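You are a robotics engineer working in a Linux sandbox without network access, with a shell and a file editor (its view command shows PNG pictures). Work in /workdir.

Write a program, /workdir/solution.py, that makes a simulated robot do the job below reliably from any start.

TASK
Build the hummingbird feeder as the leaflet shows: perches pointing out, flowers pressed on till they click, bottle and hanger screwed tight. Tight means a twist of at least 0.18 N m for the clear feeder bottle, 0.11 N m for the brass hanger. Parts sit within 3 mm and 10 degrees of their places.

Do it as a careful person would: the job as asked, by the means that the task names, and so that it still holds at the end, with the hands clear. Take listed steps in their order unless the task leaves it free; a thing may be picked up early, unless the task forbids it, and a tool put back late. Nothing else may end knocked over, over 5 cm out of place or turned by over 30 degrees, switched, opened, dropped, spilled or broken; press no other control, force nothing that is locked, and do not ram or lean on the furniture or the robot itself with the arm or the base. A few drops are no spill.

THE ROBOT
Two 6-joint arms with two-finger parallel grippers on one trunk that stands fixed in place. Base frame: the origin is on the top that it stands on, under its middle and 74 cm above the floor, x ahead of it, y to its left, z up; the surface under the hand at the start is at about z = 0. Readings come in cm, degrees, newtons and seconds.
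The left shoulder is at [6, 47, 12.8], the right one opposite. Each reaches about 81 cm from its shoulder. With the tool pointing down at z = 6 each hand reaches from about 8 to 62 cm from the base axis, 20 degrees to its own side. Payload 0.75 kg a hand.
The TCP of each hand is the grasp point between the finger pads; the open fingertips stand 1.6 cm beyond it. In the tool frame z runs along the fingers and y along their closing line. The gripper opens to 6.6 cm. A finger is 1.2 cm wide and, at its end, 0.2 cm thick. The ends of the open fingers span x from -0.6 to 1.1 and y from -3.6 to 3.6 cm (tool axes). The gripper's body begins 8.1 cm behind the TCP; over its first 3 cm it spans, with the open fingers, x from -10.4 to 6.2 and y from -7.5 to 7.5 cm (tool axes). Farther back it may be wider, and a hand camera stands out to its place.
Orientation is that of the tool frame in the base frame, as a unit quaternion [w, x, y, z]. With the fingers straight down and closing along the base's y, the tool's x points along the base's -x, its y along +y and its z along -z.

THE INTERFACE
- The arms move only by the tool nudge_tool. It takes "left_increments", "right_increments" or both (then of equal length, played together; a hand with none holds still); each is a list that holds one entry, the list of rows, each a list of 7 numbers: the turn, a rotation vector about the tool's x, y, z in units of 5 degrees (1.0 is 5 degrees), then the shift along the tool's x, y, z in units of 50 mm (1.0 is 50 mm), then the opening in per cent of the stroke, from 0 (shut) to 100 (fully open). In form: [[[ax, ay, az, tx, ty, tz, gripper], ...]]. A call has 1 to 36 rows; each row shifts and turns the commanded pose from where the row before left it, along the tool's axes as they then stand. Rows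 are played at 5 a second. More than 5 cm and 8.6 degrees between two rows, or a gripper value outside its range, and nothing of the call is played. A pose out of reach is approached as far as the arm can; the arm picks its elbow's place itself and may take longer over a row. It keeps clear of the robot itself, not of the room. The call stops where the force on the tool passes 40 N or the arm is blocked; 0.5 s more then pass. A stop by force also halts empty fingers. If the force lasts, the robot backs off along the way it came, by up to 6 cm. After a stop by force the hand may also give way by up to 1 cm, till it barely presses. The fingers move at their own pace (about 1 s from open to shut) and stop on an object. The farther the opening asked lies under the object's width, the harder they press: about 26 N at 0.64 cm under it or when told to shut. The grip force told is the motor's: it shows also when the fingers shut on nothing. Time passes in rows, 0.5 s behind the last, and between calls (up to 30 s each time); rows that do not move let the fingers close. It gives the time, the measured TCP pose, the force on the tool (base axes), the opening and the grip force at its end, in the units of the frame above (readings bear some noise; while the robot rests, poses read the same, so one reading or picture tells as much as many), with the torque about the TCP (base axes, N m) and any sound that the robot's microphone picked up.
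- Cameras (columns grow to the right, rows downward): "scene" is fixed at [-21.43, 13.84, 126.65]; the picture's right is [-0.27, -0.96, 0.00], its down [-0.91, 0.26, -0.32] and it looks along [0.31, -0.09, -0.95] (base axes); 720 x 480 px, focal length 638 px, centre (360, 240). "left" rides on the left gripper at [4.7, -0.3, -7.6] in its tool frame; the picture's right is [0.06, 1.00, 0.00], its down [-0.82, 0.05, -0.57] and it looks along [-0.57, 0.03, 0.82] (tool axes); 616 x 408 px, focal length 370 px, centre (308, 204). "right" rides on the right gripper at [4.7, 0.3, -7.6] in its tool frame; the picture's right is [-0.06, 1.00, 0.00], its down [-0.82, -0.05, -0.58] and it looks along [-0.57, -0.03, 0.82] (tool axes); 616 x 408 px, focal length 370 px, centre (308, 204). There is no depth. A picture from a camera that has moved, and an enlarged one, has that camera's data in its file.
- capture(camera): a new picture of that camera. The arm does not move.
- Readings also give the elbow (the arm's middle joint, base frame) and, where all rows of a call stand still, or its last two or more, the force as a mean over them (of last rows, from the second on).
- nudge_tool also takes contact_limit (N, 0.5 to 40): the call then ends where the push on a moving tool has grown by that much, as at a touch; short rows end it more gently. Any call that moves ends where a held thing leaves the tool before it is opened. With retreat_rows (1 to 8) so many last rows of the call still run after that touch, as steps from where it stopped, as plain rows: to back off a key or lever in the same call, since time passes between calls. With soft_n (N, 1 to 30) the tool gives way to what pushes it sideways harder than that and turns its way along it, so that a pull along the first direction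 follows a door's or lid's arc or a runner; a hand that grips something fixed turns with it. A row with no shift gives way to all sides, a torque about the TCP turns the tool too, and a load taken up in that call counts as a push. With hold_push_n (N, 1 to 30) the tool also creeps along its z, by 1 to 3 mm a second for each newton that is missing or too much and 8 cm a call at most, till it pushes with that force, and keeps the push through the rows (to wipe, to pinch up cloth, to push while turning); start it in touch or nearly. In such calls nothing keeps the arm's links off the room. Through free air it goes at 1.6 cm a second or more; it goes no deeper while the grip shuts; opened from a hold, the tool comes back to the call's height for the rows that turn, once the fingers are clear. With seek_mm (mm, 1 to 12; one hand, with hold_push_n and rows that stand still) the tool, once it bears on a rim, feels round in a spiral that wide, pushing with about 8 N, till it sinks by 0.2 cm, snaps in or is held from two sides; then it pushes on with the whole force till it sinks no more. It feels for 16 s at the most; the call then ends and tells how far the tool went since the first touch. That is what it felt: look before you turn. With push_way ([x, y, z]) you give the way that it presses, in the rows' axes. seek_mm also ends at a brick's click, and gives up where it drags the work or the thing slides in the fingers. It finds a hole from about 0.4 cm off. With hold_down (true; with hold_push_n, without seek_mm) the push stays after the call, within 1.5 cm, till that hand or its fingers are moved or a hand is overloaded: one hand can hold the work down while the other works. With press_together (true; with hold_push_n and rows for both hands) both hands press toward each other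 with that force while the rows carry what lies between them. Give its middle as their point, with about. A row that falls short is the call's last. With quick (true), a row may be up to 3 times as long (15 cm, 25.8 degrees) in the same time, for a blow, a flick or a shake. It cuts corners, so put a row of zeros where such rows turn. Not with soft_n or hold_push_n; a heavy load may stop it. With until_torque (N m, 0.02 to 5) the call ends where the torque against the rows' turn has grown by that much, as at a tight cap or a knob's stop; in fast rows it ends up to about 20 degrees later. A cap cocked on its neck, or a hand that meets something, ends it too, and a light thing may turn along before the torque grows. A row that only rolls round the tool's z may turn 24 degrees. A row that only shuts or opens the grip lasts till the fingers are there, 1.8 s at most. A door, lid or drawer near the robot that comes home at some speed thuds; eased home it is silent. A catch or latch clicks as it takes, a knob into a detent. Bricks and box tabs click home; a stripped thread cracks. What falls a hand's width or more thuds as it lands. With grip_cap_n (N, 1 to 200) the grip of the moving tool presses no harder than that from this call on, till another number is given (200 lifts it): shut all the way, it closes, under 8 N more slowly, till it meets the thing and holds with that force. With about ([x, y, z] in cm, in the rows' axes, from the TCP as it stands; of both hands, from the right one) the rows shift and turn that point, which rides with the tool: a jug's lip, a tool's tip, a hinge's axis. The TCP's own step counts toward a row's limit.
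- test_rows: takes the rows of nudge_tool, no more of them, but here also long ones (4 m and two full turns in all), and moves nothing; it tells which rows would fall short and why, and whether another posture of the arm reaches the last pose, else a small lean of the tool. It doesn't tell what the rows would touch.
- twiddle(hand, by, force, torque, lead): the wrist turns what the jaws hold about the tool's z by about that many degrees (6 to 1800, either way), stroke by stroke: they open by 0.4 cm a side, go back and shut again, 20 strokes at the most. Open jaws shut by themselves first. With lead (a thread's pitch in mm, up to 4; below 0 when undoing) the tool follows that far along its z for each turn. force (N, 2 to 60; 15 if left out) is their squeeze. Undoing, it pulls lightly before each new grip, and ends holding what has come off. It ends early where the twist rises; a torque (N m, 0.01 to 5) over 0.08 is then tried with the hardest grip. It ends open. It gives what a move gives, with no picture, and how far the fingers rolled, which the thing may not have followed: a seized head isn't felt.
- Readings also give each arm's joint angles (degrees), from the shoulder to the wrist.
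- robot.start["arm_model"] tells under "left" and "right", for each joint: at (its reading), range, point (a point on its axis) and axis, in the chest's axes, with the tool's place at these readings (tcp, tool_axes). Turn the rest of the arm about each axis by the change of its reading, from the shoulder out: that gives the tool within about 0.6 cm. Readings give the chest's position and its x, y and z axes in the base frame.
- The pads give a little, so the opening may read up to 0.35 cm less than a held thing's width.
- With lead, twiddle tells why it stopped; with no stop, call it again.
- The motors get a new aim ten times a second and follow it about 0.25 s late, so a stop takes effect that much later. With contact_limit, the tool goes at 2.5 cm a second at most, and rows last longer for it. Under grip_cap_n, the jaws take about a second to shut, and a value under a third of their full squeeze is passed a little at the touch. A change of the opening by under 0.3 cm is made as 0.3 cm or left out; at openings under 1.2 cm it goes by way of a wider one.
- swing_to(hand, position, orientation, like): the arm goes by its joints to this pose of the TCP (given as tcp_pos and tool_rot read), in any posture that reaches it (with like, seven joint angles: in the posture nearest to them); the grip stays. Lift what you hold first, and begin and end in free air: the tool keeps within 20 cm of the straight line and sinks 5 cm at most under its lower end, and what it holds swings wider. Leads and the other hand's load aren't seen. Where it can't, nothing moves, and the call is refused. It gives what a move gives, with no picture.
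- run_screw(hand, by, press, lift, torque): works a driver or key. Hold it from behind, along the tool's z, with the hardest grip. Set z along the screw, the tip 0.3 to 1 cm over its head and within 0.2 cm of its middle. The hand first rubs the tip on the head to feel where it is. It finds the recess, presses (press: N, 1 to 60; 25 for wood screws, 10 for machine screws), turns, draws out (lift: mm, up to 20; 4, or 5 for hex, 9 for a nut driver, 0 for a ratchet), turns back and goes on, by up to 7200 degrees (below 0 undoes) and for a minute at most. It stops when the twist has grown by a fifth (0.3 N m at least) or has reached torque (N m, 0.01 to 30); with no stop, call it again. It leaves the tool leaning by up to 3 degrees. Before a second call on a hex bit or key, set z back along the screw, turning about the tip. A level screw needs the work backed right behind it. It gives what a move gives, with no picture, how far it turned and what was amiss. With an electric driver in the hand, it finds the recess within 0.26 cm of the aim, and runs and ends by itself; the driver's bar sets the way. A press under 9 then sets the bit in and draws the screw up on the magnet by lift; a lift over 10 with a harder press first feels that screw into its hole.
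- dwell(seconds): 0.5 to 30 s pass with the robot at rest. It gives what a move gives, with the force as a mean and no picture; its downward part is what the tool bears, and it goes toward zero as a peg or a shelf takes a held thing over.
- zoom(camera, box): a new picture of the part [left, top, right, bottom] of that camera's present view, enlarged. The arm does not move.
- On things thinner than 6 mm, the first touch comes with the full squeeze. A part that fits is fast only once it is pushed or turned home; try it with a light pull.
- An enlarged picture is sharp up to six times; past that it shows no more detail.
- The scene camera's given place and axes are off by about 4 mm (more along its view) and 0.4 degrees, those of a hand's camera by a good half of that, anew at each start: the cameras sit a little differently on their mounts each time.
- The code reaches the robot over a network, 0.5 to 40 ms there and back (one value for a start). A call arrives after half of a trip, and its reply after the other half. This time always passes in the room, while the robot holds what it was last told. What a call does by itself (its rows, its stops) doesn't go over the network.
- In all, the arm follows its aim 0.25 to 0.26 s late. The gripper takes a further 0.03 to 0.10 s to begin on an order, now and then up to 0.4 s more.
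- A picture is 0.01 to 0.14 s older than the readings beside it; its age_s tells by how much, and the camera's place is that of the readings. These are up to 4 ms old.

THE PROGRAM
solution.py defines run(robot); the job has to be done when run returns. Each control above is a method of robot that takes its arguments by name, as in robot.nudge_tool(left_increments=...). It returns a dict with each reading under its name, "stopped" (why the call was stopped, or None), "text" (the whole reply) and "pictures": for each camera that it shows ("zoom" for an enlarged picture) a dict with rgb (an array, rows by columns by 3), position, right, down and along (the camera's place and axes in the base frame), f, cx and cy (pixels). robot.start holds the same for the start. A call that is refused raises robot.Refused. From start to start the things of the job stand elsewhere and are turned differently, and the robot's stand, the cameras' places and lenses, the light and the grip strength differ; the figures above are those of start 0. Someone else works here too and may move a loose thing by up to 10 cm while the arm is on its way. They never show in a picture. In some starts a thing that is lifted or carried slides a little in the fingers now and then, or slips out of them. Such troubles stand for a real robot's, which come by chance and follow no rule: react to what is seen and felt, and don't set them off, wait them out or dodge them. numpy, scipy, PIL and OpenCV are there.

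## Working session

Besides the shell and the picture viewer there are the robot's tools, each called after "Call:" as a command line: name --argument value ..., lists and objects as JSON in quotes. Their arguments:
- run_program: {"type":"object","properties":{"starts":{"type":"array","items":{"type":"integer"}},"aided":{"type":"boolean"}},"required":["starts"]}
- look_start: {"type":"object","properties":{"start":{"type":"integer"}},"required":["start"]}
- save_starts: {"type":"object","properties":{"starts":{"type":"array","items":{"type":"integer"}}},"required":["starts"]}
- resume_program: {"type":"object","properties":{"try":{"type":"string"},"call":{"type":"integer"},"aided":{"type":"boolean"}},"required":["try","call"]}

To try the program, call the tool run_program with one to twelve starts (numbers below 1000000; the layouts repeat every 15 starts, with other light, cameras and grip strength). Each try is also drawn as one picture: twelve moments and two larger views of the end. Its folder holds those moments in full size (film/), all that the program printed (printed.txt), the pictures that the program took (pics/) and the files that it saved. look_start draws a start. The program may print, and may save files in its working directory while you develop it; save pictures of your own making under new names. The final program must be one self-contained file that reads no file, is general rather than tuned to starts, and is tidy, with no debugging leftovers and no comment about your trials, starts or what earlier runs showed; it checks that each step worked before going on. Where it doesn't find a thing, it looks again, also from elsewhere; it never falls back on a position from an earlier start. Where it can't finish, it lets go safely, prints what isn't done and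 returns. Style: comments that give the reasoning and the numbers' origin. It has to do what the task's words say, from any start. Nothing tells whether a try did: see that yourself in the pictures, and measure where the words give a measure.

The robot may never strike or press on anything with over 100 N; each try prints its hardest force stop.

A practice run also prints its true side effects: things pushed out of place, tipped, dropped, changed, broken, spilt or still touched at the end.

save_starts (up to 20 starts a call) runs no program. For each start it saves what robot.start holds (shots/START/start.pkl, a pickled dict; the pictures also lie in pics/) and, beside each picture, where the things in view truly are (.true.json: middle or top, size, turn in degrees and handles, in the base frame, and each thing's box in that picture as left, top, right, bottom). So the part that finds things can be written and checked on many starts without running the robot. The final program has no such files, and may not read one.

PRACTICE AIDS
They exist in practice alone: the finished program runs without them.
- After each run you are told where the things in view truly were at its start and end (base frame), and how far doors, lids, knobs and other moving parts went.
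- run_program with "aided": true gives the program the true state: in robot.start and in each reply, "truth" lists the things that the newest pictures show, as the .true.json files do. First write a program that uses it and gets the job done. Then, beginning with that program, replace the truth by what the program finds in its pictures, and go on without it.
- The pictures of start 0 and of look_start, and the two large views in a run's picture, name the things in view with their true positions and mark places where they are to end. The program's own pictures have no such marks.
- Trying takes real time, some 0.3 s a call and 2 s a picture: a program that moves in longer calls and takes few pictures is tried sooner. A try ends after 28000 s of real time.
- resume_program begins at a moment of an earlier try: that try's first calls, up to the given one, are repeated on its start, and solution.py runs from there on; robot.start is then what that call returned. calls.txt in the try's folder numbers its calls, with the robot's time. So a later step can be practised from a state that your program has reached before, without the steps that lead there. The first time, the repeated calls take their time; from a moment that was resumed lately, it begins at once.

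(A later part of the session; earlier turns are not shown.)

```bash
cd /workdir; cat src/c_parts.py src/d_arm.py
```

```text
# ----------------------------------------------------------------------------
# The parts. Sizes were measured in enlarged pictures; each origin is on the
# part's own axis, at its underside.
# ----------------------------------------------------------------------------

FIFTH = 72 * DEG
DECK_Z, NECK_Z = 2.2, 4.0                  # the base's flat top, and its neck's
PEG_R, PEG_Z, TAB_Z = 7.3, 2.2, 0.78       # square pegs, on tabs round the rim
NIPPLE_R, NIPPLE_Z = 4.6, 3.2
STUD_Z, LID_Z = 14.2, 11.1                 # on the bottle
LEAN = 30 * DEG                            # of the leaflet, an A3 sheet on a stand


def spot(radius, z, frame=np.eye(4), sides=16):
    """A hole, seen as a dark disc on the face that it opens into."""
    return Solid(lathe([(radius, z), (radius, z + 0.01)], sides, frame), HOLE)


def make_base():
    solids = [Solid(lathe([(5.7, 0.05), (6.2, 0.49), (6.2, 1.97), (5.98, DECK_Z)], 72), RED),
              Solid(lathe([(1.11, DECK_Z), (1.11, 3.6), (0.76, NECK_Z)]), RED),
              spot(0.74, NECK_Z, sides=24)]
    for k in range(5):
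        ray = upright(0, 0, 0, k * FIFTH)
        nipple = ray @ pose((NIPPLE_R, 0, 0))
        solids += [Solid(block((5.9, 8.28), (-0.88, 0.88), (0.06, TAB_Z - 0.02), ray), RED),
                   Solid(block((PEG_R - 0.35, PEG_R + 0.35), (-0.35, 0.35), (TAB_Z - 0.02, PEG_Z), ray), RED, True),
                   Solid(lathe([(0.345, DECK_Z), (0.345, 3.0), (0.16, NIPPLE_Z)], 12, nipple), RED),
                   spot(0.148, NIPPLE_Z, nipple, 12)]
    return solids


def make_perch():
    """The stem runs along x, from the square sleeve to the bar."""
    bar = [(0.355 * np.cos(a), end * (1.77 + 0.355 * np.sin(a))) for end in (-1, 1) for a in (0, 0.5, 1, 1.4)]
    return [Solid(block((-0.785, 0.785), (-0.785, 0.785), (0, 1.56)), GREEN, True),
            Solid(block((-0.39, 0.39), (-0.39, 0.39), (1.56, 1.57)), HOLE),
            Solid(block((0.78, 3.12), (-0.335, 0.335), (0.07, 0.54)), GREEN),
            Solid(lathe(bar, 12, pose((3.12, 0, 0.39), rot((np.pi / 2, 0, 0)))), GREEN)]


def make_flower():
    """One petal lies along x."""
    petal = [(0.573 * np.cos(a), 1.45 + 0.23 * np.sin(a)) for a in (-0.9, -0.35, 0.1, 0.5, 1)]
    return [Solid(lathe([(0.95, 0), (0.95, 1.35)]), YELLOW),
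            Solid(lathe([(0.6, 1.35), (0.6, 1.53)], 10), WHITE, edges=False), spot(0.143, 1.53, sides=12),
            *(Solid(lathe(petal, 16, pose(0.806 * heading(k * FIFTH))), YELLOW) for k in range(5))]


def make_hanger():
    """The ring stands in the x-z plane."""
    tube = lathe([(0.22, 0)], 6, pose((1.124, 0, 0)))
    cuts = [apply(pose((0, 0, 2.85), rot((0, k * 30 * DEG, 0))), tube) for k in range(13)]
    return [Solid(lathe([(1.22, 0), (1.22, 1.44), (0.3, 1.8)]), BRASS),
            *(Solid(np.vstack(cuts[k:k + 2]), BRASS) for k in range(12))]


def make_gasket(width=3.8):
    """Between the fingers the ring is squashed along y."""
    sector = [(1.2, 0), (1.9, 0), (1.2, 0.39), (1.9, 0.39)]
    cuts = [np.array([(*(r * heading(k * 15 * DEG))[:2], z) for r, z in sector]) for k in range(25)]
    return [Solid(np.vstack(cuts[k:k + 2]) * (1, width / 3.8, 1), DARK) for k in range(24)]


def make_bottle():
    return [Solid(lathe([(2.07, 0), (2.07, 1.42)], 32), RED),
            Solid(lathe([(2.07, 1.42), (2.8, 3.2), (2.8, 10.2), (2.5, 10.55)], 48), CLEAR),
            Solid(lathe([(2.5, 10.55), (2.5, 11.04), (2.38, LID_Z)], 48), RED),
            Solid(lathe([(0.39, LID_Z), (0.39, 14.04), (0.23, STUD_Z)], 16), RED)]


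def make_cup():
    return [Solid(lathe([(2.44, 0), (2.69, 0.21), (2.69, 2.0)], 48), RED),
            spot(2.4, 1.995, sides=48), spot(0.45, 2.0, sides=20)]


MODEL = dict(base=make_base(), perch=make_perch(), flower=make_flower(), gasket=make_gasket(),
             bottle=make_bottle(), cup=make_cup(), hanger=make_hanger())


def fingers(width):
    """The fingers in the tool's axes, as far as they hide things from the hand's camera."""
    cuts = [((-0.14, 0.83), (0, 0.25), 1.62), ((-2.6, 2.5), (0.67, 2.33), -5)]
    return [Solid(points * (1, side, 1) + (0, side * width / 2, 0), DARK, edges=False) for side in (-1, 1)
            for points in (np.vstack([block(xs, ys, [z]) for xs, ys, z in cuts]), block((-2, 2), (0.9, 7), (-7, -3.6)))]


# ----------------------------------------------------------------------------
# An arm: its kinematics, and moves that make up for its soft, sticky joints.
# ----------------------------------------------------------------------------

DOWN = np.diag([-1.0, 1.0, -1.0])
STROKE = 6.6
STIFFNESS = np.array([65, 400, 320, 16, 56, 7])     # N m / rad, from pressing on the table
SCATTER = np.array([0.07, 0.14, 0.2, 0.1, 0.15, 0.12]) * DEG  # of a joint that repeats a move


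def hand_pose(position, yaw, pitch=0.0):
    """Fingers down, camera looking toward yaw; a pitch leans the hand that way too."""
    return pose(position, rot((0, 0, yaw)) @ DOWN @ rot((0, pitch, 0)))


def raised(frame, height):
    return pose((0, 0, height)) @ frame


def unit_pose(position, quaternion):
    return pose(position, Rotation.from_quat(np.roll(quaternion, -1)).as_matrix())


class Arm:
    """Poses are true ones: the readings, put right by the calibration (slip, mount)."""

    def __init__(self, robot, side):
        self.robot, self.side = robot, side
        model, chest = robot.start["arm_model"][side], robot.start["chest position"]
        self.shoulder, elbow, wrist = np.array(model["point"])[[1, 3, 5]] + chest
        tcp = np.add(model["tcp"], chest)
        self.upper, self.fore, self.length = norm(np.diff([self.shoulder, elbow, wrist, tcp], axis=0))
        ahead = heading(-model["at"][0] * DEG) @ (elbow - self.shoulder)
        self.kink = np.arcsin(ahead / self.upper) - model["at"][1] * DEG
        self.range = np.delete(model["range"], 2, axis=0).T * DEG
        # The camera's place on the tool as the robot states it, to one more digit.
        self.sign = np.sign(self.shoulder[1])
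        self.told_mount = pose((4.7, -0.28 * self.sign, -7.585),
                               rot((0, 0, (90 - 3.43 * self.sign) * DEG)) @ rot((-35.1 * DEG, 0, 0)))
        self.slip, self.mount, self.gain = np.zeros(6), self.told_mount, np.ones(3)

        # A joint stops short of its command by a sag plus a friction band on the
        # side it came from. Both start at typical values and are learnt (Kalman).
        self.lag = np.array([[0, -0.75, 0, 0, 0, 0], [0.12, 0.7, 0.38, 0.17, 0.2, 0.2]]).T * DEG
        self.lag_spread = np.tile(np.diag([0.5, 0.08]) ** 2 * DEG ** 2, (6, 1, 1))
        self.way, self.opening, self.push, self.load = np.zeros(6), STROKE, 0.0, None
        self.read(robot.start)
        self.aim, self.goal = self.forward(self.joints + self.lag[:, 0]), self.hand

    def links(self, joints):
        """The elbow's place and the tool's pose."""
        waist, upper, fore = rot((0, 0, -joints[0])), joints[1] + self.kink, joints[1] + joints[2]
        elbow = self.shoulder + self.upper * waist @ (np.sin(upper), 0, np.cos(upper))
        forearm = waist @ rot((0, fore, 0))
        axes = forearm @ rot((0, 0, -joints[3])) @ rot((0, joints[4], 0)) @ rot((0, 0, -joints[5]))
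        return elbow, pose(elbow + self.fore * forearm[:, 2] + self.length * axes[:, 2], axes)

    def forward(self, joints):
        return self.links(joints)[1]

    def inverse(self, tool):
        """The joints for a pose, elbow up; past its reach the arm comes out straight."""
        span = tool[:3, 3] - self.length * tool[:3, 2] - self.shoulder
        bearing, slope = np.arctan2(span[1], span[0]), np.arctan2(norm(span[:2]), span[2])
        upper, fore = (np.arccos(np.clip((span @ span + a * a - b * b) / (2 * a * norm(span)), -1, 1))
                       for a, b in ((self.upper, self.fore), (self.fore, self.upper)))
        wrist = (rot((0, 0, bearing)) @ rot((0, slope + fore, 0))).T @ tool[:3, :3]
        return np.array([-bearing, slope - upper - self.kink, upper + fore + self.kink,
                         -np.arctan2(wrist[1, 2], wrist[0, 2]), np.arccos(np.clip(wrist[2, 2], -1, 1)),
                         -np.arctan2(wrist[2, 1], -wrist[2, 0])])

    def read(self, reply):
        self.reply, key = reply, self.side + "_"
        self.joints = self.inverse(unit_pose(reply[key + "tcp_pos"], reply[key + "tool_rot"]))
        self.width = reply[key + "gripper_width"]

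    @property
    def hand(self):
        return self.forward(self.joints + self.slip)

    def look(self):
        view = View(self.robot.capture(camera=self.side)["pictures"][self.side], self)
        self.joints = view.joints
        return view

    def split(self, tool):
        """Position, lean and yaw; the yaw is unwound so that the wrist's roll stays in range."""
        axis = np.cross(-EZ, tool[:3, 2])
        lean = axis / max(norm(axis), 1e-9) * np.arccos(np.clip(-tool[2, 2], -1, 1))
        joints = self.inverse(tool)
        yaw, near = yaw_of(rot(-lean) @ tool[:3, :3] @ DOWN), joints[5] - joints[0]
        return np.r_[tool[:3, 3], lean[:2], near + wrap(yaw - near)]

    def path(self, stops, pace):
        """Poses along straight lines through the stops, at most pace cm or 2 * pace degrees apart."""
        marks = np.array([self.split(stop) for stop in stops])
        legs = np.diff(marks, axis=0)
        cost = np.maximum(norm(legs[:, :3]), (norm(legs[:, 3:5]) + np.abs(legs[:, 5])) / DEG / 2) / pace
        ends = np.r_[0, np.cumsum(cost + 1e-9)]
        # The first and last rows are short, so that the soft joints don't swing.
        rows = int(np.ceil(ends[-1] + 1.3))
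        size = np.minimum(np.minimum(np.arange(1, rows + 1) / 2, np.arange(rows, 0, -1) / 2.5), 1)
        along = np.cumsum(size) / size.sum() * ends[-1]
        return [pose(mark[:3], rot((*mark[3:5], 0)) @ rot((0, 0, mark[5])) @ DOWN)
                for mark in np.column_stack([np.interp(along, ends, column) for column in marks.T])]

    def play(self, aims, **options):
        """Commands these poses of the reading, a row each. False if the robot ended it early."""
        rows, before = [], self.aim
        for aim in aims:
            change = offset(before, aim)
            limit = 23.5 if norm(change[:5]) < 1e-7 else 8.5  # a pure roll may be longer
            parts = int(max(norm(change[:3]) / 4.9, norm(change[3:]) / (limit * DEG))) + 1
            for k in range(parts):
                shift = rot(change[3:] * k / parts).T @ change[:3]
                rows.append([*(change[3:] / parts / (5 * DEG)).tolist(), *(shift / parts / 5).tolist(),
                             100 * self.opening / STROKE])
            before = aim
        self.aim = before
        for first in range(0, len(rows), 36):
            self.read(self.robot.nudge_tool(**{self.side + "_increments": [rows[first:first + 36]]}, **options))
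            if self.reply["stopped"] or "out of reach" in self.reply["text"]:
                self.anchor()
                return False
        return True

    def anchor(self):
        """After a stop the robot's command starts anew from about where the tool is."""
        self.aim, self.goal, self.way, self.push = self.forward(self.joints), self.hand, np.zeros(6), 0.0
        self.lag_spread[:, 0, 0] += (0.4 * DEG) ** 2

    def yielding(self, joints):
        """How far the joints' springs give for each newton that the tool pushes down."""
        height = self.forward(joints)[2, 3]
        lever = np.array([self.forward(joints + 1e-4 * axis)[2, 3] - height for axis in np.eye(6)]) / 1e-4
        return -lever / 100 / STIFFNESS

    def go(self, *stops, pace=3.5, **options):
        """Moves through free air, and learns from where the joints come to rest."""
        start = at = self.joints
        command, aims, travel = self.inverse(self.aim), [], np.zeros(6)
        for tool in self.path([self.hand, *stops], pace):
            wanted = self.inverse(tool) - self.slip
            # Turning a joint round costs more accuracy than a tiny step gains.
            moves = ((wanted - at) * self.way > 0) | (np.abs(wanted - at) > 0.25 * self.lag[:, 1])
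            way = np.where(moves, np.sign(wanted - at), self.way)
            travel = np.where(way == self.way, travel, 0) + moves * np.abs(wanted - at)
            at, self.way = np.where(moves, wanted, at), way
            command = np.where(moves, at + self.lag[:, 0] + way * self.lag[:, 1], command)
            aims.append(self.forward(command))
        self.goal, self.push = stops[-1], 0.0
        if not self.play(aims, **options):
            return False
        self.lag_spread[:, 0, 0] += (0.03 * DEG) ** 2 + (0.006 * norm((at - start)[:3])) ** 2
        for j in np.flatnonzero(travel > 0.2 * self.lag[:, 1]):
            seen, spread = np.array([1, self.way[j]]), self.lag_spread[j]
            gain = spread @ seen / (seen @ spread @ seen + SCATTER[j] ** 2)
            self.lag[j] += gain * (command[j] - self.joints[j] - seen @ self.lag[j])
            spread -= np.outer(gain, seen @ spread)
        return True

    def lean(self, push, *stops, pace=0.3, **options):
        """A move in touch: on from the last goal through the stops, then a straight push (N).

        The joints keep their present friction allowance, so that no jolt arises.
        """
        give = self.yielding(self.joints)
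        lead = self.inverse(self.aim) - self.inverse(self.goal) - self.push * give
        joints = [self.inverse(tool) for tool in self.path([self.goal, *stops], pace)] if stops else []
        forces = [self.push] * len(joints)
        if push != self.push or not stops:
            forces += [*np.linspace(self.push, push, int(abs(push - self.push) / 4) + 2)[1:], push, push]
        self.goal, self.push = (self.goal, *stops)[-1], push
        joints += [self.inverse(self.goal)] * (len(forces) - len(joints))
        return self.play([self.forward(q + lead + force * give) for q, force in zip(joints, forces)], **options)

    def approach(self, target, tolerance=0.07, tries=4):
        """Comes down on a pose with a run-up in every joint, so that friction acts one way.

        What it misses by (cm, the height counted half) corrects the next try.
        """
        wanted = self.inverse(target) - self.slip
        run = self.inverse(raised(target, 1)) - self.slip - wanted
        way = np.where(np.abs(run) < 0.15 * DEG, 1, -np.sign(run))
        run = -way * np.maximum(np.abs(run), 2 * self.lag[:, 1] + 0.1 * DEG)
        for attempt in range(tries):
            command = wanted + self.lag[:, 0] + way * self.lag[:, 1]
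            self.goal, self.way, self.push = target, way, 0.0
            if not self.play([self.forward(command + share * run) for share in (1.6, 1.6, 1, 0.5, 0.15, 0)]):
                return False
            self.lag[:, 0] += (wanted - self.joints) * (0.9 if attempt == 0 else 0.6)
            if norm((self.hand[:3, 3] - target[:3, 3]) * (1, 1, 0.5)) < tolerance:
                break
        return True

    def roll(self, angle, pace=20 * DEG, **options):
        """Turns the last joint alone; a positive angle tightens a right-hand thread."""
        rows = int(np.ceil(abs(angle) / pace))
        self.goal = self.goal @ upright(0, 0, 0, angle)
        return self.play([self.aim @ upright(0, 0, 0, angle * (k + 1) / rows) for k in range(rows)], **options)

    def relax(self):
        """Stops pushing, and stays where the hand is."""
        start, end = self.inverse(self.aim), self.joints + self.lag[:, 0]
        self.goal, self.way, self.push = self.hand, np.zeros(6), 0.0
        self.play([self.forward(start + share * (end - start)) for share in (0.5, 1)])

    def grip(self, opening, force=None):
        self.opening = float(np.clip(opening, 0, STROKE))
        self.play([self.aim], **({} if force is None else {"grip_cap_n": force}))
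```

```bash
cd /workdir; cat src/e_calib.py src/f_room.py src/g_find.py
```

```text
def calibrate(sightings, base):
    """Finds each arm's joint offsets and camera mount from fits of the standing base.

    sightings are (arm, joints, fit). The spreads are the robot's stated errors.
    Returns the base's pose and each sighting's misfit, in standard deviations.
    """
    arms = list({arm.side: arm for arm, _, _ in sightings}.values())
    spread = np.r_[10, 10, 1, np.tile(np.r_[np.full(6, 3 * DEG), np.full(3, 0.23), np.full(3, 0.3 * DEG)], len(arms))]
    # Even a perfect fit is only as good as the arm repeats: 0.3 mm and 0.1 degree.
    floor = np.diag(np.r_[np.full(3, 0.03), np.full(3, 0.1 * DEG)] ** 2)
    weights = [np.linalg.cholesky(np.linalg.inv(fit.covariance + floor)).T for _, _, fit in sightings]

    def misfits(values):
        frame = base @ upright(values[0], values[1], 0, values[2])
        for arm, own in zip(arms, values[3:].reshape(-1, 12)):
            arm.slip, arm.mount = own[:6].copy(), arm.told_mount @ step(own[6:])
        return frame, np.array([weight @ offset(fit.frame, inv(arm.forward(joints + arm.slip) @ arm.mount) @ frame)
                                for weight, (arm, joints, fit) in zip(weights, sightings)])

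    found = least_squares(lambda x: np.r_[misfits(x * spread)[1].ravel(), x], np.zeros(len(spread)),
                          loss="soft_l1", f_scale=2.5, max_nfev=40)
    frame, left = misfits(found.x * spread)
    return frame, norm(left)


# ----------------------------------------------------------------------------
# The room: what stands where, and ways for a hand through it.
# ----------------------------------------------------------------------------

class Trouble(Exception):
    """A step did not go as planned."""


def ring_of(radius, post):
    return [(*(radius * heading(k * FIFTH))[:2], *post) for k in range(5)]


# Upright posts (x, y, radius, top) that enclose each thing, in its own axes.
POSTS = {kind: np.array(posts, float) for kind, posts in dict(
    base=[(0, 0, 6.2, DECK_Z), (0, 0, 1.15, NECK_Z), *ring_of(PEG_R, (1.3, TAB_Z)),
          *ring_of(PEG_R, (0.5, PEG_Z)), *ring_of(NIPPLE_R, (0.4, NIPPLE_Z))],
    perch=[(0, 0, 1.1, 1.6), (1.9, 0, 0.6, 0.6), *((3.14, y, 0.55, 0.75) for y in (-1.7, -0.85, 0, 0.85, 1.7))],
    flower=[(0, 0, 1.4, 1.6)], gasket=[(0, 0, 1.9, 0.4)], rest=[(0, 0, 4.3, 1.2)], cup=[(0, 0, 2.7, 2)],
    bottle=[(0, 0, 2.8, LID_Z), (0, 0, 0.8, STUD_Z)], hanger=[(0, 0, 1.35, 4.2)]).items()}
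# The robot's own mast (foot, clamp) and the feet and turrets of its arms.
FIXED = np.array([(0, 0, 5, 4), (0, 0, 4.5, 10), *((6, y, *post) for y in (47, -47) for post in ((10.3, 2), (6, 17)))])
POLE = np.array([(0, 0, 8), (-17, 0, 60)])


def posts_of(kind, frame):
    return np.insert(apply(frame, POSTS[kind][:, [0, 1, 3]]), 2, POSTS[kind][:, 2], axis=1)


def filled(xs, ys, zs):
    return block(*(np.linspace(low, high, int((high - low) / 2.2) + 2) for low, high in (xs, ys, zs)))


# The gripper's rail, the mount behind it, the camera and the wrist, in the tool's axes.
BODY = np.vstack([filled((-2.7, 2.7), (-7.5, 7.5), (-11, -8.1)), filled((-10.4, -2.7), (-3, 3), (-15, -10.5)),
                  filled((2.7, 6.2), (-2.5, 2.5), (-10, -7.5)), filled((-3, 3), (-3, 3), (-22, -13))])


def hand_points(opening, load=None):
    """Points on a hand and on what it holds, each with the room (cm) that it asks for."""
    points = [np.c_[BODY, np.full(len(BODY), 0.9)]]
    for back in (0, 0.8, 1.8, 3, 4.5, 6):  # the fingers grow wider and thicker from the tip
        ys = opening / 2 + np.array([0.1 * back, 0.25 + 0.32 * back])
        finger = block(np.linspace(-0.14 - 0.37 * back, 0.81 + 0.25 * back, 3), np.r_[ys, -ys], [1.62 - back])
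        points.append(np.c_[finger, np.full(len(finger), 0.15 + 0.08 * back)])
    for x, y, radius, top in POSTS[load.kind] if load else ():
        held = lathe([(radius, z) for z in np.linspace(0, top, int(top / 3) + 2)], 8, load.frame @ pose((x, y, 0)))
        points.append(np.c_[held, np.zeros(len(held))])
    return np.vstack(points)


class Thing:
    """Its frame is in the room when loose, on the base when built in, in the tool when held."""

    def __init__(self, kind, frame):
        self.kind, self.frame = kind, frame


class Room:
    def __init__(self):
        self.base = self.leaflet = self.rest = None
        self.loose, self.built = [], []

    def posts(self, without=None, base=None):
        """The posts of all things but one; with base, as if the feeder stood at that pose."""
        base = self.base.frame if base is None else base
        placed = [(self.base, base), *((thing, base @ thing.frame) for thing in self.built),
                  *((thing, thing.frame) for thing in (self.rest, *self.loose) if thing)]
        return np.vstack([FIXED, *(posts_of(thing.kind, frame) for thing, frame in placed if thing is not without)])

    def gaps(self, points, posts):
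        """How far each point is from the nearest post, the mast's pole or the leaflet."""
        out, up = norm(points[:, None, :2] - posts[:, :2]) - posts[:, 2], points[:, 2:] - posts[:, 3]
        gap = np.where((out > 0) & (up > 0), np.hypot(out, up), np.maximum(out, up)).min(1)
        along = (POLE[1] - POLE[0]) / norm(POLE[1] - POLE[0])
        gap = np.minimum(gap, norm(np.cross(points - POLE[0], along)) - 2.3)
        if self.leaflet is not None:
            x, y, z = apply(inv(self.leaflet), points).T
            beyond = [(z - 1) * np.sin(LEAN) - x * np.cos(LEAN), -x, np.abs(y) - 22, z - 26.5, x - 19.3]
            gap = np.minimum(gap, np.max(beyond, axis=0) - 0.7)  # its place is known less well
        return gap

    def clearance(self, arm, tool, points, posts):
        """The room to spare (cm) for a hand at this pose; far below 0 if its arm can't take it."""
        joints = arm.inverse(tool) - arm.slip
        elbow = arm.links(joints)[0]
        # A nearly straight arm is weak, and an elbow that leans far back may meet a wall.
        if (((joints < arm.range[0] + 3 * DEG) | (joints > arm.range[1] - 3 * DEG)).any() or joints[2] < 24 * DEG
                or abs(elbow[1]) > abs(arm.shoulder[1]) + 10 or elbow[0] < arm.shoulder[0] - 16):
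            return -10.0
        placed = apply(tool, points[:, :3])
        table = np.where(points[:, 3] < 0.5, np.inf, placed[:, 2])  # only fingertips and loads go down to it
        return (np.minimum(self.gaps(placed, posts), table) - points[:, 3]).min()

    def route(self, arm, goal):
        """The stops of the lowest, plainest way to a pose that keeps 1.2 cm to spare, or None."""
        points, posts, start = hand_points(max(arm.opening, arm.width), arm.load), self.posts(), arm.hand
        spare = [self.clearance(arm, tool, points, posts) for tool in (start, goal)]
        if spare[1] < 0:
            return None
        need = np.minimum(np.array(spare) - 0.2, 1.2)  # less only near an end that has less itself

        def free(stops):
            tools = arm.path([start, *stops], 2.0)
            return all(self.clearance(arm, tool, points, posts) > min(
                [1.2, *(least + max(0, norm(end[:3, 3] - tool[:3, 3]) - 3) / 4 if least > -5 or end is not start
                        or norm(end[:3, 3] - tool[:3, 3]) > 6 else -11 for least, end in zip(need, (start, goal)))])
                for tool in tools[len(tools) // 2::-3] + tools)

        for via in (None, (22, 24), (20, 10), (30, 36), (14, 20), (24, 0)):
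            for height in (0, 9, 13, 17, 21, 26, 31):
                above = [raised(end, max(0, height - end[2, 3])) for end in (start, goal)]
                if via is None:
                    ways = [above]
                else:
                    middle = [pose((via[0], arm.sign * via[1], max(height, 9)), end[:3, :3]) for end in (start, goal)]
                    ways = [middle, [above[0], *middle, above[1]], [above[0], *middle], [*middle, above[1]]]
                for way in ways:
                    if free([*way, goal]):
                        return [*way, goal]
        return None


# ----------------------------------------------------------------------------
# Finding: pictures are laid out as a plan of the table and searched for shapes.
# ----------------------------------------------------------------------------

SCALE, CORNER, EXTENT = 4, np.array([-25.0, -55.0]), (340, 440)  # px a cm, cm, px

# For each part: how many there are, the height of its foot, the colour and the
# height that it shows from above, the turn after which it looks the same again,
# and at how many turns within that its shape is tried, and then its edges.
LOOKS = dict(base=(1, 0, RED, 1.5, FIFTH, 9, 1), perch=(5, 0, GREEN, 0.7, 2 * np.pi, 24, 1),
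             flower=(5, 0, YELLOW, 1.4, FIFTH, 1, 3), gasket=(1, 1.8, DARK, 2.1, 0, 1, 1),
             bottle=(1, 0, RED, 11, 0, 1, 1), cup=(1, 0, RED, 1.4, 0, 1, 1), hanger=(1, 0, BRASS, 1.2, np.pi, 1, 6))


def balance(views):
    """Sets one camera's gain so that the wooden top, which fills most views, has its usual colour."""
    rgb = np.vstack([view.rgb[:view.height // 2].reshape(-1, 3)[::23] for view in views]) + 1
    r, g, b = rgb.T
    wood = rgb[(r > 50) & (g > 0.68 * r) & (g < r) & (b < 0.72 * g) & (b > 0.3 * g)]
    gain = np.float32([190, 158, 86] / np.median(wood, axis=0) if len(wood) > 1000 else np.ones(3))
    views[0].arm.gain = views[0].arm.gain * gain
    for view in views:
        view.rgb *= gain


def stencil(kind, yaw):
    """Weights on the plan that sum a part's own colour, and weights for a band round it."""
    colour, size = LOOKS[kind][2], int((POSTS[kind][:, 2] + norm(POSTS[kind][:, :2])).max() * SCALE) + 5
    top = np.zeros((2 * size + 1,) * 2, np.uint8)
    for solid in sorted(MODEL[kind], key=lambda solid: solid.points[:, 2].max()):
        if solid.colour in (colour, WHITE):
            corners = (apply(upright(0, 0, 0, yaw), solid.points)[:, :2] * SCALE + size) * 16
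            cv2.fillConvexPoly(top, cv2.convexHull(corners.astype(np.int32)), int(solid.colour == colour), shift=4)
    band = cv2.dilate(top, cv2.getStructuringElement(cv2.MORPH_ELLIPSE, (9, 9))) - top
    return np.float32(top / top.sum()), np.float32(band / band.sum())


def layer(views, colour, height):
    """How much each place on the plan, at this height, shows a colour; and whether it shows."""
    total, weight = np.zeros((2, *EXTENT[::-1]), np.float32)
    grid = np.array([[1 / SCALE, 0, CORNER[0]], [0, 1 / SCALE, CORNER[1]], [0, 0, height], [0, 0, 1]])
    for view in views:
        warp = np.array([[view.f, 0, view.centre[0]], [0, view.f, view.centre[1]], [0, 0, 1]]) @ inv(view.camera)[:3] @ grid
        depth = warp[2, 0] * np.arange(EXTENT[0]) + warp[2, 1] * np.arange(EXTENT[1])[:, None] + warp[2, 2]
        like, free = (cv2.warpPerspective(np.float32(image), warp, EXTENT, flags=cv2.INTER_LINEAR | cv2.WARP_INVERSE_MAP)
                      for image in (view.like(colour), view.free))
        free *= (depth > 4) * (depth < 70) * (30 / np.maximum(depth, 15)) ** 2  # near views count more
        total, weight = total + like * free, weight + free
    return total / np.maximum(weight, 1e-6), weight > 0.05


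def candidates(views, kind):
    """Poses at which the views show something like this part, the likeliest first."""
    count, foot, colour, height, period, turns, _ = LOOKS[kind]
    like, white = layer(views, colour, height)[0], layer(views, WHITE, height)[0]
    scores = []
    for yaw in np.arange(turns) * period / turns:
        own, band = stencil(kind, yaw)
        # White paper all round marks a drawing on the leaflet.
        scores.append(cv2.filter2D(like, -1, own - 0.7 * band) - cv2.filter2D(white, -1, 0.7 * band))
    best, turn = np.max(scores, axis=0), np.argmax(scores, axis=0)
    found = []
    while best.max() > 0.22 and len(found) < count + 3:
        row, column = np.unravel_index(best.argmax(), best.shape)
        found.append(upright(*(CORNER + np.array([column, row]) / SCALE), foot, turn[row, column] * period / turns))
        cv2.circle(best, (int(column), int(row)), int(len(own) / 2 - 3), 0, -1)
    return found


def shown(view, kind, frame):
    """The share of a part that lies in a view and is not behind the fingers."""
    points = apply(inv(view.camera) @ frame, np.vstack([solid.points[::5] for solid in MODEL[kind]]))
    pixels = view.project(points)
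    columns, rows = pixels[view.inside(pixels, 2) & (points[:, 2] > 2)].astype(int).T
    return view.free[rows, columns].sum() / len(points)


def locate(view, kind, frame, spread, others=(), turns=1, reaches=(12, 8, 5, 3, 2.5)):
    """Fits a part near a pose in the room (spread in cm and degrees); the fit's .place is its pose there."""
    eye, spread = inv(view.camera), np.array(spread) * [1, 1, 1, DEG, DEG, DEG]
    others = [view.fingers, *((MODEL[name], eye @ place) for name, place in others)]
    guesses = [frame] + [frame @ upright(0, 0, 0, k * LOOKS[kind][4] / turns) for k in range(1, turns)]
    fit = max((Fit(view, MODEL[kind], eye @ guess, spread, others, reaches) for guess in guesses),
              key=lambda fit: fit.quality)
    fit.place = view.camera @ fit.frame
    return fit


def find(views, kind):
    """The parts of a kind that stand upright in the views, the surest first."""
    fits = []
    for frame in candidates(views, kind):
        good = sorted((view for view in views if shown(view, kind, frame) > 0.8),
                      key=lambda view: norm(view.camera[:3, 3] - frame[:3, 3]))
        for view in good[:3]:
            fit = locate(view, kind, frame, (0.7, 0.7, 0.1, 0.3, 0.3, 15), turns=LOOKS[kind][6], reaches=(16, 10, 6, 3, 2.5))
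            if fit.quality > 0.5 and all(norm(fit.place[:2, 3] - other.place[:2, 3]) > 1.5 for other in fits):
                fits.append(fit)
                break
    return sorted(fits, key=lambda fit: -fit.quality)[:LOOKS[kind][0]]


def find_leaflet(views):
    """The pose of the leaflet's lower edge, x into the page: white within its rim, no white below."""
    def on_page(across, up):
        return [(v * np.sin(LEAN), u, 0.8 + v * np.cos(LEAN)) for u in across for v in up]

    row = np.linspace(-20, 20, 11)
    column = np.linspace(2, 14, 6)
    points = np.array([*on_page(row, [0.8, 3]), *on_page([-20.2, 20.2], column),
                       *on_page([-22, 22], column), *((x, u, 0) for u in row for x in (-0.8, -3))])
    sign = np.repeat([1, -1], len(points) // 2)
    centre, best = np.array([18.0, 0, 0]), 0
    for size, counts in (((2, 3, 6 * DEG), (21, 12, 30)), ((0.7, 1, 2 * DEG), (3, 3, 3)), ((0.25, 0.35, 0.7 * DEG), (3, 3, 3))):
        trials = centre + block(*(np.arange(-n, n + 1) * s for s, n in zip(size, counts)))
        trials = trials[np.cos(trials[:, 2]) * np.sign(trials[:, 0] - 15) > 0.8]  # it faces the work
        cos, sin = np.cos(trials[:, 2:]), np.sin(trials[:, 2:])
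        placed = np.stack([trials[:, :1] + cos * points[:, 0] - sin * points[:, 1],
                           trials[:, 1:2] + sin * points[:, 0] + cos * points[:, 1], points[:, 2] + 0 * cos], -1)
        total, weight = np.zeros((2, *placed.shape[:2]))
        for view in views:
            seen = apply(inv(view.camera), placed)
            pixels = view.project(seen)
            within = view.inside(pixels) & (seen[..., 2] > 5)
            columns, rows = pixels[within].astype(int).T
            weight[within] += view.free[rows, columns]
            total[within] += view.free[rows, columns] * view.like(WHITE)[rows, columns]
        white = total / (weight + 0.3)
        scores = (white * sign).sum(1) / (sign > 0).sum()
        centre, best = trials[scores.argmax()], scores.max()
    return upright(*centre[:2], 0, centre[2]) if best > 0.25 else None
```

```bash
cd /workdir; cat src/h_hands.py
```

```text
# ----------------------------------------------------------------------------
# Getting about, getting to know the table, and taking and leaving things.
# ----------------------------------------------------------------------------

Grip = namedtuple("Grip", "on_part on_pad opening squeeze width pitches")

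# Where the pads close, as (x, z) on the part and in the tool; the opening before,
# the squeeze (N), the width read after, and the hand's pitches, the best first.
# What is screwed in lies on the tool's axis, so that the last joint alone turns it.
GRIPS = dict(base=Grip((0, 3.2), (0.3, 1.0), 4.0, 200, 2.11, (0,)),
             perch=Grip((0, 1.2), (0.3, 1.14), 3.6, 200, 1.52, (10, 20, 0, -10, 30, -20)),
             flower=Grip((0.27, 1.45), (0.1, 0.75), 4.4, 200, 2.45, (10, 20, 0, 30, -10)),
             gasket=Grip((0, 0.2), (0.3, 1.38), 5.4, 3, 3.4, (0, 10, -10)),
             bottle=Grip((0, 10), (0, 0.42), STROKE, 200, 5.45, (0,)),
             cup=Grip((0, 1.5), (0.2, 0.82), STROKE, 10, 5.21, (0, 10, -10, 20)),
             hanger=Grip((0, 0.9), (0, 1.17), 4.0, 200, 2.25, (0,)))
FEEDER_R = 11.1  # to the ends of the perches' bars


def grip_pose(kind, pitch, yaw=0.0):
    """The tool's pose in a part's axes."""
    (x, z), (pad_x, pad_z) = GRIPS[kind][:2]
    return upright(0, 0, 0, yaw) @ hand_pose((x, 0, z), 0, pitch * DEG) @ pose((-pad_x, 0, -pad_z))


def turns_of(kind, frame):
    """The poses in which a part looks the same; twelve for a round one."""
    period = LOOKS[kind][4] or 30 * DEG
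    return [frame @ upright(0, 0, 0, k * period) for k in range(round(2 * np.pi / period))]


def flat(frame, height=0.0):
    return upright(*frame[:2, 3], height, yaw_of(frame))


class Worker:
    def __init__(self, robot):
        self.arms, self.room, self.busy = [Arm(robot, side) for side in ("left", "right")], Room(), None

    def move(self, arm, *stops, **options):
        if not arm.go(*stops, **options):
            raise Trouble(f"the {arm.side} arm was stopped: {arm.reply['stopped'] or 'out of reach'}")

    def travel(self, arm, goal):
        """Takes a hand to a pose by a free way. One arm works at a time; the other is parked."""
        if self.busy not in (None, arm):
            self.park(self.busy)
        self.busy, stops = arm, self.room.route(arm, goal)
        if stops is None:
            raise Trouble(f"there is no free way for the {arm.side} arm")
        self.move(arm, *stops)

    def park(self, arm):
        self.travel(arm, hand_pose((30, 47 * arm.sign, 30), 0))
        self.busy = None

    def effort(self, arm, tool, points, posts, limit=56):
        """How awkward a pose is (inf: not to be had): stretched, cramped, or with the wrist wound up."""
        reach = norm((tool[:3, 3] - arm.length * tool[:3, 2] - arm.shoulder)[:2])
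        if reach > limit or min(self.room.clearance(arm, raised(tool, up), points, posts) for up in (0, 2.5, 5)) < 0:
            return np.inf
        body = self.room.clearance(arm, tool, points[:len(BODY)], posts)
        return 0.3 * max(0, reach - 44) + max(0, 2 - body) + (arm.inverse(tool)[5] / np.pi) ** 2

    def view_of(self, point, distance, arm=None, yaws=np.arange(12) * 30 * DEG, pitch=15, roll=0):
        """A picture from this far, with the point in its upper half, which the fingers leave free."""
        options, points, posts = [], hand_points(STROKE), self.room.posts()
        for one in [arm] if arm else self.arms:
            for yaw, farther in product(yaws, (0, 5, 10)):
                tool = hand_pose((0, 0, 0), yaw, pitch * DEG) @ pose(axes=rot((roll * DEG, 0, 0)))
                tool[:3, 3] = point - apply(tool, one.mount[:3, 3] + (distance + farther) * np.array([-0.33, 0, 0.94]))
                if self.room.clearance(one, tool, points, posts) > 1:
                    turn = abs(one.inverse(tool)[5] - one.joints[5])
                    options.append((self.effort(one, tool, points, posts) + turn + farther / 2 + 2 * (one is not self.busy),
                                    one, tool))
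        for effort, one, tool in sorted(options, key=lambda option: option[0])[:3]:
            one.opening = STROKE
            if effort < np.inf and self.room.route(one, tool):
                self.travel(one, tool)
                return one.look()
        return None

    def overview(self):
        """Pictures of the whole table, with the fingertips above the leaflet's top at 26.5 cm."""
        for arm in self.arms:
            arm.opening = STROKE
            self.move(arm, raised(arm.hand, max(0, 29 - arm.hand[2, 3])), hand_pose((30, 47 * arm.sign, 30), 0))
        views = []
        for arm in self.arms:
            for x, y, yaw, pitch in ((30, 32, -100, 10), (24, 18, -160, 10), (12, 16, -60, 15),
                                     (26, 14, -15, 5), (32, 20, 50, 10), (16, 8, 95, 15)):
                self.move(arm, hand_pose((x, y * arm.sign, 29.5), yaw * arm.sign * DEG, pitch * DEG), pace=4.2)
                views.append(arm.look())
            self.move(arm, hand_pose((30, 47 * arm.sign, 30), 0), pace=4.2)
            balance([view for view in views if view.arm is arm])
        return views

    def get_bearings(self):
        """Calibrates both arms on the base, first from high up, then from near; finds all things."""
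        room, views, sightings = self.room, self.overview(), []

        def note(view, spread):
            fits = [locate(view, "base", frame, spread, turns=3, reaches=(16, 12, 8, 5, 3, 2.5, 2.5))
                    for frame in candidates([view], "base")[:2] if shown(view, "base", frame) > 0.6]
            for fit in sorted(fits, key=lambda fit: -fit.quality)[:1]:
                if fit.quality > 0.5:
                    room.base = room.base or Thing("base", flat(fit.place))
                    same = min(turns_of("base", fit.place), key=lambda frame: norm(offset(frame, room.base.frame)[3:]))
                    sightings.append((view.arm, view.joints, locate(view, "base", same, spread, reaches=(3, 2.5))))

        room.base = None
        for view in views:
            note(view, (2, 2, 2, 5, 5, 8))  # the hands truly lie up to 6 degrees off their readings
        if len(sightings) < 2:
            raise Trouble("the feeder's base is not to be seen")
        room.base.frame = calibrate(sightings, room.base.frame)[0]
        room.leaflet = find_leaflet(views)
        self.take_stock(views)
        for arm in self.arms:
            bearing = np.arctan2(*(room.base.frame[:3, 3] - arm.shoulder)[1::-1])
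            for turn, pitch, roll in ((130, 5, -8), (65, 20, 8), (0, -5, 0), (-65, 20, -8), (-130, 5, 8)):
                view = self.view_of(room.base.frame[:3, 3], 21, arm, [bearing + arm.sign * turn * DEG], pitch, roll)
                if view:
                    views.append(view)
                    note(view, (1, 1, 1, 2, 2, 8))
        room.base.frame, misfits = calibrate(sightings, room.base.frame)
        # Six numbers that each miss by one deviation make a misfit of 2.4.
        if any(sum(misfit < 4 for misfit, seen in zip(misfits, sightings) if seen[0] is arm) < 4 for arm in self.arms):
            raise Trouble("the pictures of the base do not agree")
        room.leaflet = find_leaflet(views)
        self.take_stock(views)

    def take_stock(self, views, kinds=tuple(LOOKS)[1:]):
        """Puts what the views show in the place of the loose parts that they ought to show."""
        room = self.room
        for kind in kinds:
            built = [room.base.frame @ thing.frame for thing in room.built if thing.kind == kind]
            seen = [flat(fit.place, LOOKS[kind][1]) for fit in find(views, kind)
                    if norm(fit.place[:2, 3] - room.base.frame[:2, 3]) > 6.5
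                    and all(norm(fit.place[:2, 3] - frame[:2, 3]) > 2 for frame in built)]
            unseen = [thing.frame for thing in room.loose if thing.kind == kind
                      and all(shown(view, kind, thing.frame) < 0.9 for view in views)
                      and all(norm(thing.frame[:2, 3] - frame[:2, 3]) > 2 for frame in seen)]
            room.loose = [thing for thing in room.loose if thing.kind != kind]
            room.loose += [Thing(kind, frame) for frame in (seen + unseen)[:LOOKS[kind][0] - len(built)]]
            if kind == "gasket" and seen:
                room.rest = Thing("rest", flat(seen[0]))

    def count(self, kind):
        return sum(thing.kind == kind for thing in self.room.loose + self.room.built)

    def search(self, kind, near):
        """Looks for a missing part round where it was last, from two sides, then all over the table."""
        views = []
        for yaws in (np.arange(6) * 30 * DEG, np.arange(6, 12) * 30 * DEG):
            views += filter(None, [self.view_of(near * (1, 1, 0), 34, yaws=yaws, pitch=20)])
            if views:
                self.take_stock(views, [kind])
            if self.count(kind) == LOOKS[kind][0]:
                return
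        if self.busy:
            self.park(self.busy)
        self.take_stock(self.overview())

    def see_base(self, view, spread=0.2, held=()):
        """Finds the base anew in a picture, near where it was. False if it isn't there."""
        room = self.room
        kind = "feeder" if any(thing.kind == "bottle" for thing in room.built) else "base"
        others = [*held, *((thing.kind, room.base.frame @ thing.frame) for thing in room.built if thing.kind != "bottle")]
        for wide, reaches in ((spread, (8, 5, 3, 2.5)), (0.8, (24, 16, 10, 6, 3, 2.5))):
            fit = locate(view, kind, flat(room.base.frame), (wide, wide, 0.08, 0.2, 0.2, 7 * wide), others, reaches=reaches)
            if fit.quality > 0.55:
                room.base.frame = fit.place
                return True
        return False

    def refind_base(self):
        room = self.room
        for yaws in (np.arange(12) * 30 * DEG, np.arange(6) * 30 * DEG, np.arange(6, 12) * 30 * DEG):
            view, last = self.view_of(room.base.frame[:3, 3], 32, yaws=yaws), room.base.frame
            for frame in [last, *candidates([view], "base")[:2]] if view else ():
                room.base.frame = min(turns_of("base", frame), key=lambda other: norm(offset(other, last)[3:]))
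                if self.see_base(view):
                    return
            room.base.frame = last
        raise Trouble("the base is not to be found")

    def take(self, arm, thing, grip):
        """Picks up a loose part with the tool at this pose in the part's axes."""
        kind, room = thing.kind, self.room
        arm.opening = GRIPS[kind].opening
        self.travel(arm, raised(thing.frame @ grip, 5))
        fit = locate(arm.look(), kind, thing.frame, (0.6, 0.6, 0.08, 0.2, 0.2, 6 if LOOKS[kind][4] else 0.01),
                     reaches=(24, 16, 10, 6, 3, 2.5))
        if fit.quality < 0.55:
            room.loose.remove(thing)
            self.move(arm, raised(arm.hand, 3))
            self.search(kind, thing.frame[:3, 3])
            raise Trouble(f"the {kind} is no longer where it was")
        thing.frame = flat(fit.place, fit.place[2, 3])
        self.move(arm, raised(thing.frame @ grip, 2.2))
        if not arm.approach(thing.frame @ grip, 0.15, 2):
            raise Trouble(f"the hand met something on its way to the {kind}")
        self.close(arm, kind)
        room.loose.remove(thing)
        held = inv(arm.hand) @ thing.frame
        arm.load = Thing(kind, pose(held[:3, 3] * (1, 0, 1), inv(grip)[:3, :3]))  # the jaws centre and square it
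        arm.taken = arm.load.frame
        self.move(arm, raised(arm.goal, 3), pace=1.5)

    def close(self, arm, kind):
        # The rubber ring is held by the jaws' place alone, so that it stays round.
        arm.grip(GRIPS[kind].width if kind == "gasket" else 0, GRIPS[kind].squeeze)
        if abs(arm.width - GRIPS[kind].width) > 0.35:
            raise Trouble(f"the fingers missed the {kind}")

    def see_load(self, arm, view):
        """Finds how the held part sits in the fingers, and whether it has slid there."""
        kind, eye = arm.load.kind, view.camera @ inv(arm.mount)
        turn = 1.5 if LOOKS[kind][4] else 0.01
        fit = locate(view, kind, eye @ arm.taken, (0.1, 0.04, 0.05, 0.7, 1.2, turn), reaches=(8, 5, 3, 2.5))
        slid = locate(view, kind, eye @ arm.taken, (0.5, 0.05, 0.5, 1, 8, turn), reaches=(24, 16, 10, 6, 3, 2.5))
        if slid.quality > fit.quality + 0.12:
            fit, arm.taken = slid, inv(eye) @ slid.place
        if fit.quality < 0.3:
            raise Trouble(f"the {kind} is not seen in the fingers")
        arm.load.frame = inv(eye) @ fit.place
        return fit.place

    def let_go(self, arm, lift=5):
        """Opens the fingers without a load on them, and lifts them clear. Returns the part's pose."""
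        load, frame = arm.load, arm.hand @ arm.load.frame
        arm.relax()
        arm.grip(GRIPS[load.kind].opening, 200)
        arm.load = None
        self.move(arm, raised(arm.hand, lift), pace=2)
        return frame

    def put_down(self, arm, frame):
        kind, goal = arm.load.kind, frame @ inv(arm.load.frame)
        self.travel(arm, raised(goal, 3))
        self.move(arm, raised(goal, 0.3), pace=1)
        arm.lean(2, goal)
        self.room.loose.append(Thing(kind, flat(self.let_go(arm), frame[2, 3])))

    def free_spots(self, kind, near, lane=()):
        """Upright poses with 4 cm of bare table round the part, away from the feeder; nearest first."""
        spots = block(np.arange(8, 33, 2), np.arange(-34, 35, 2), [0.5])
        feeder = [(*point[:2], FEEDER_R, 3) for point in (self.room.base.frame[:3, 3], *lane)]
        spots = spots[self.room.gaps(spots, np.vstack([self.room.posts(), feeder])) > (4 if kind == "perch" else 2.8) + 3]
        return [upright(x, y, 0, k * 45 * DEG) for x, y, _ in spots[np.argsort(norm(spots - near))][::2] for k in range(8)]

    def shift(self, thing, user, lane=()):
        """Moves a loose part to a free spot where the arm that needs it can take it well."""
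        kind, posts = thing.kind, self.room.posts(thing)
        points = hand_points(GRIPS[kind].opening)
        takes = [(self.effort(arm, thing.frame @ grip, points, posts) + abs(pitch) / 10, arm, grip)
                 for arm in self.arms for pitch in (0, 15, -15, 30) for yaw in np.arange(4) * 90 * DEG
                 for grip in [grip_pose(kind, pitch, yaw)]]
        effort, arm, grip = min(takes, key=lambda take: take[0])
        usual = grip_pose(kind, GRIPS[kind].pitches[0])
        for spot in self.free_spots(kind, thing.frame[:3, 3], lane) if effort < np.inf else ():
            if self.effort(user, spot @ usual, points, posts) < 1.5 and self.effort(arm, spot @ grip, points, posts) < 3:
                self.take(arm, thing, grip)
                self.see_load(arm, arm.look())
                return self.put_down(arm, spot)
        raise Trouble(f"the {kind} is out of reach")

    def shift_base(self, goal):
        """Lifts the base by its neck, just off the table, and sets it down at this pose."""
        room, points = self.room, hand_points(GRIPS["base"].opening)
        start = flat(room.base.frame)
        change = np.r_[goal[:2, 3] - start[:2, 3], 0, wrap(yaw_of(goal) - yaw_of(start))]
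        way = [upright(*(np.r_[start[:3, 3], yaw_of(start)] + share * change)) for share in np.linspace(0, 1, 9)]
        options, posts = [], room.posts(room.base)
        posts = posts[norm(posts[:, :2] - start[:2, 3]) > FEEDER_R - 0.5]  # what is built in rides along
        for arm, yaw in product(self.arms, np.arange(24) * 15 * DEG):
            tools = [frame @ grip_pose("base", 0, yaw) for frame in way]
            if np.abs(np.diff([arm.inverse(tool)[5] for tool in tools])).max() < np.pi:
                options.append((max(self.effort(arm, tool, points, posts, 58) for tool in tools) + (arm is not self.busy),
                                arm, grip_pose("base", 0, yaw)))
        effort, arm, grip = min(options, key=lambda option: option[0])
        if effort == np.inf:
            raise Trouble("the base can't be taken by its neck")
        arm.opening = GRIPS["base"].opening
        self.travel(arm, raised(start @ grip, 5))
        if not self.see_base(arm.look()):
            raise Trouble("the base is no longer where it was")
        start = flat(room.base.frame)
        self.move(arm, raised(start @ grip, 2.2))
        arm.approach(start @ grip, 0.15, 2)
        self.close(arm, "base")
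        arm.load = Thing("base", inv(arm.hand) @ start)
        try:
            self.move(arm, *(raised(frame @ grip, 0.6) for frame in (start, *way[1:])), pace=2)
            self.move(arm, raised(goal @ grip, 0.05), pace=0.5)
        finally:
            room.base.frame = flat(self.let_go(arm))
        if not self.see_base(arm.look()):
            self.refind_base()

    def make_room(self, arm):
        """Brings the base within easy reach of an arm, with room all round for the perches."""
        room, here = self.room, flat(self.room.base.frame)
        fixed = np.vstack([FIXED, *([(*room.rest.frame[:2, 3], 4.3, 2)] if room.rest else [])])
        loose = [thing for thing in room.loose if thing.kind != "gasket"]

        def lane(spot):
            return np.linspace(here[:3, 3], spot, 6) + EZ / 2

        def spare(spot, posts):
            """The room to spare at the end; on the way there may be as little as there is now."""
            gaps = room.gaps(lane(spot), posts) - FEEDER_R
            return min(gaps[-1], gaps.min() if gaps.min() < gaps[0] - 0.1 else np.inf)

        def in_way(spot):
            return [thing for thing, posts in zip(loose, own) if spare(spot, posts) < 0.4]

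        own = [posts_of(thing.kind, thing.frame) for thing in loose]
        spots = [spot for spot in here[:3, 3] + block(np.arange(-6, 7), np.arange(-14, 15), [0]) if spare(spot, fixed) > 0.4]
        # The weights are in the same coin as effort(): a move costs 1, a part to clear away 3.
        spot = min(spots, default=here[:3, 3], key=lambda spot: (
            0.5 * max(0, norm((spot - arm.shoulder)[:2]) - 46) + max(0, 1.5 - spare(spot, fixed)) + 3 * len(in_way(spot))
            + 0.1 * norm(spot - here[:3, 3]) + (norm(spot - here[:3, 3]) > 0)))
        for thing in in_way(spot):
            self.shift(thing, arm, lane(spot))
        if norm(spot - here[:3, 3]) > 0:
            self.shift_base(upright(*spot, yaw_of(here)))
```

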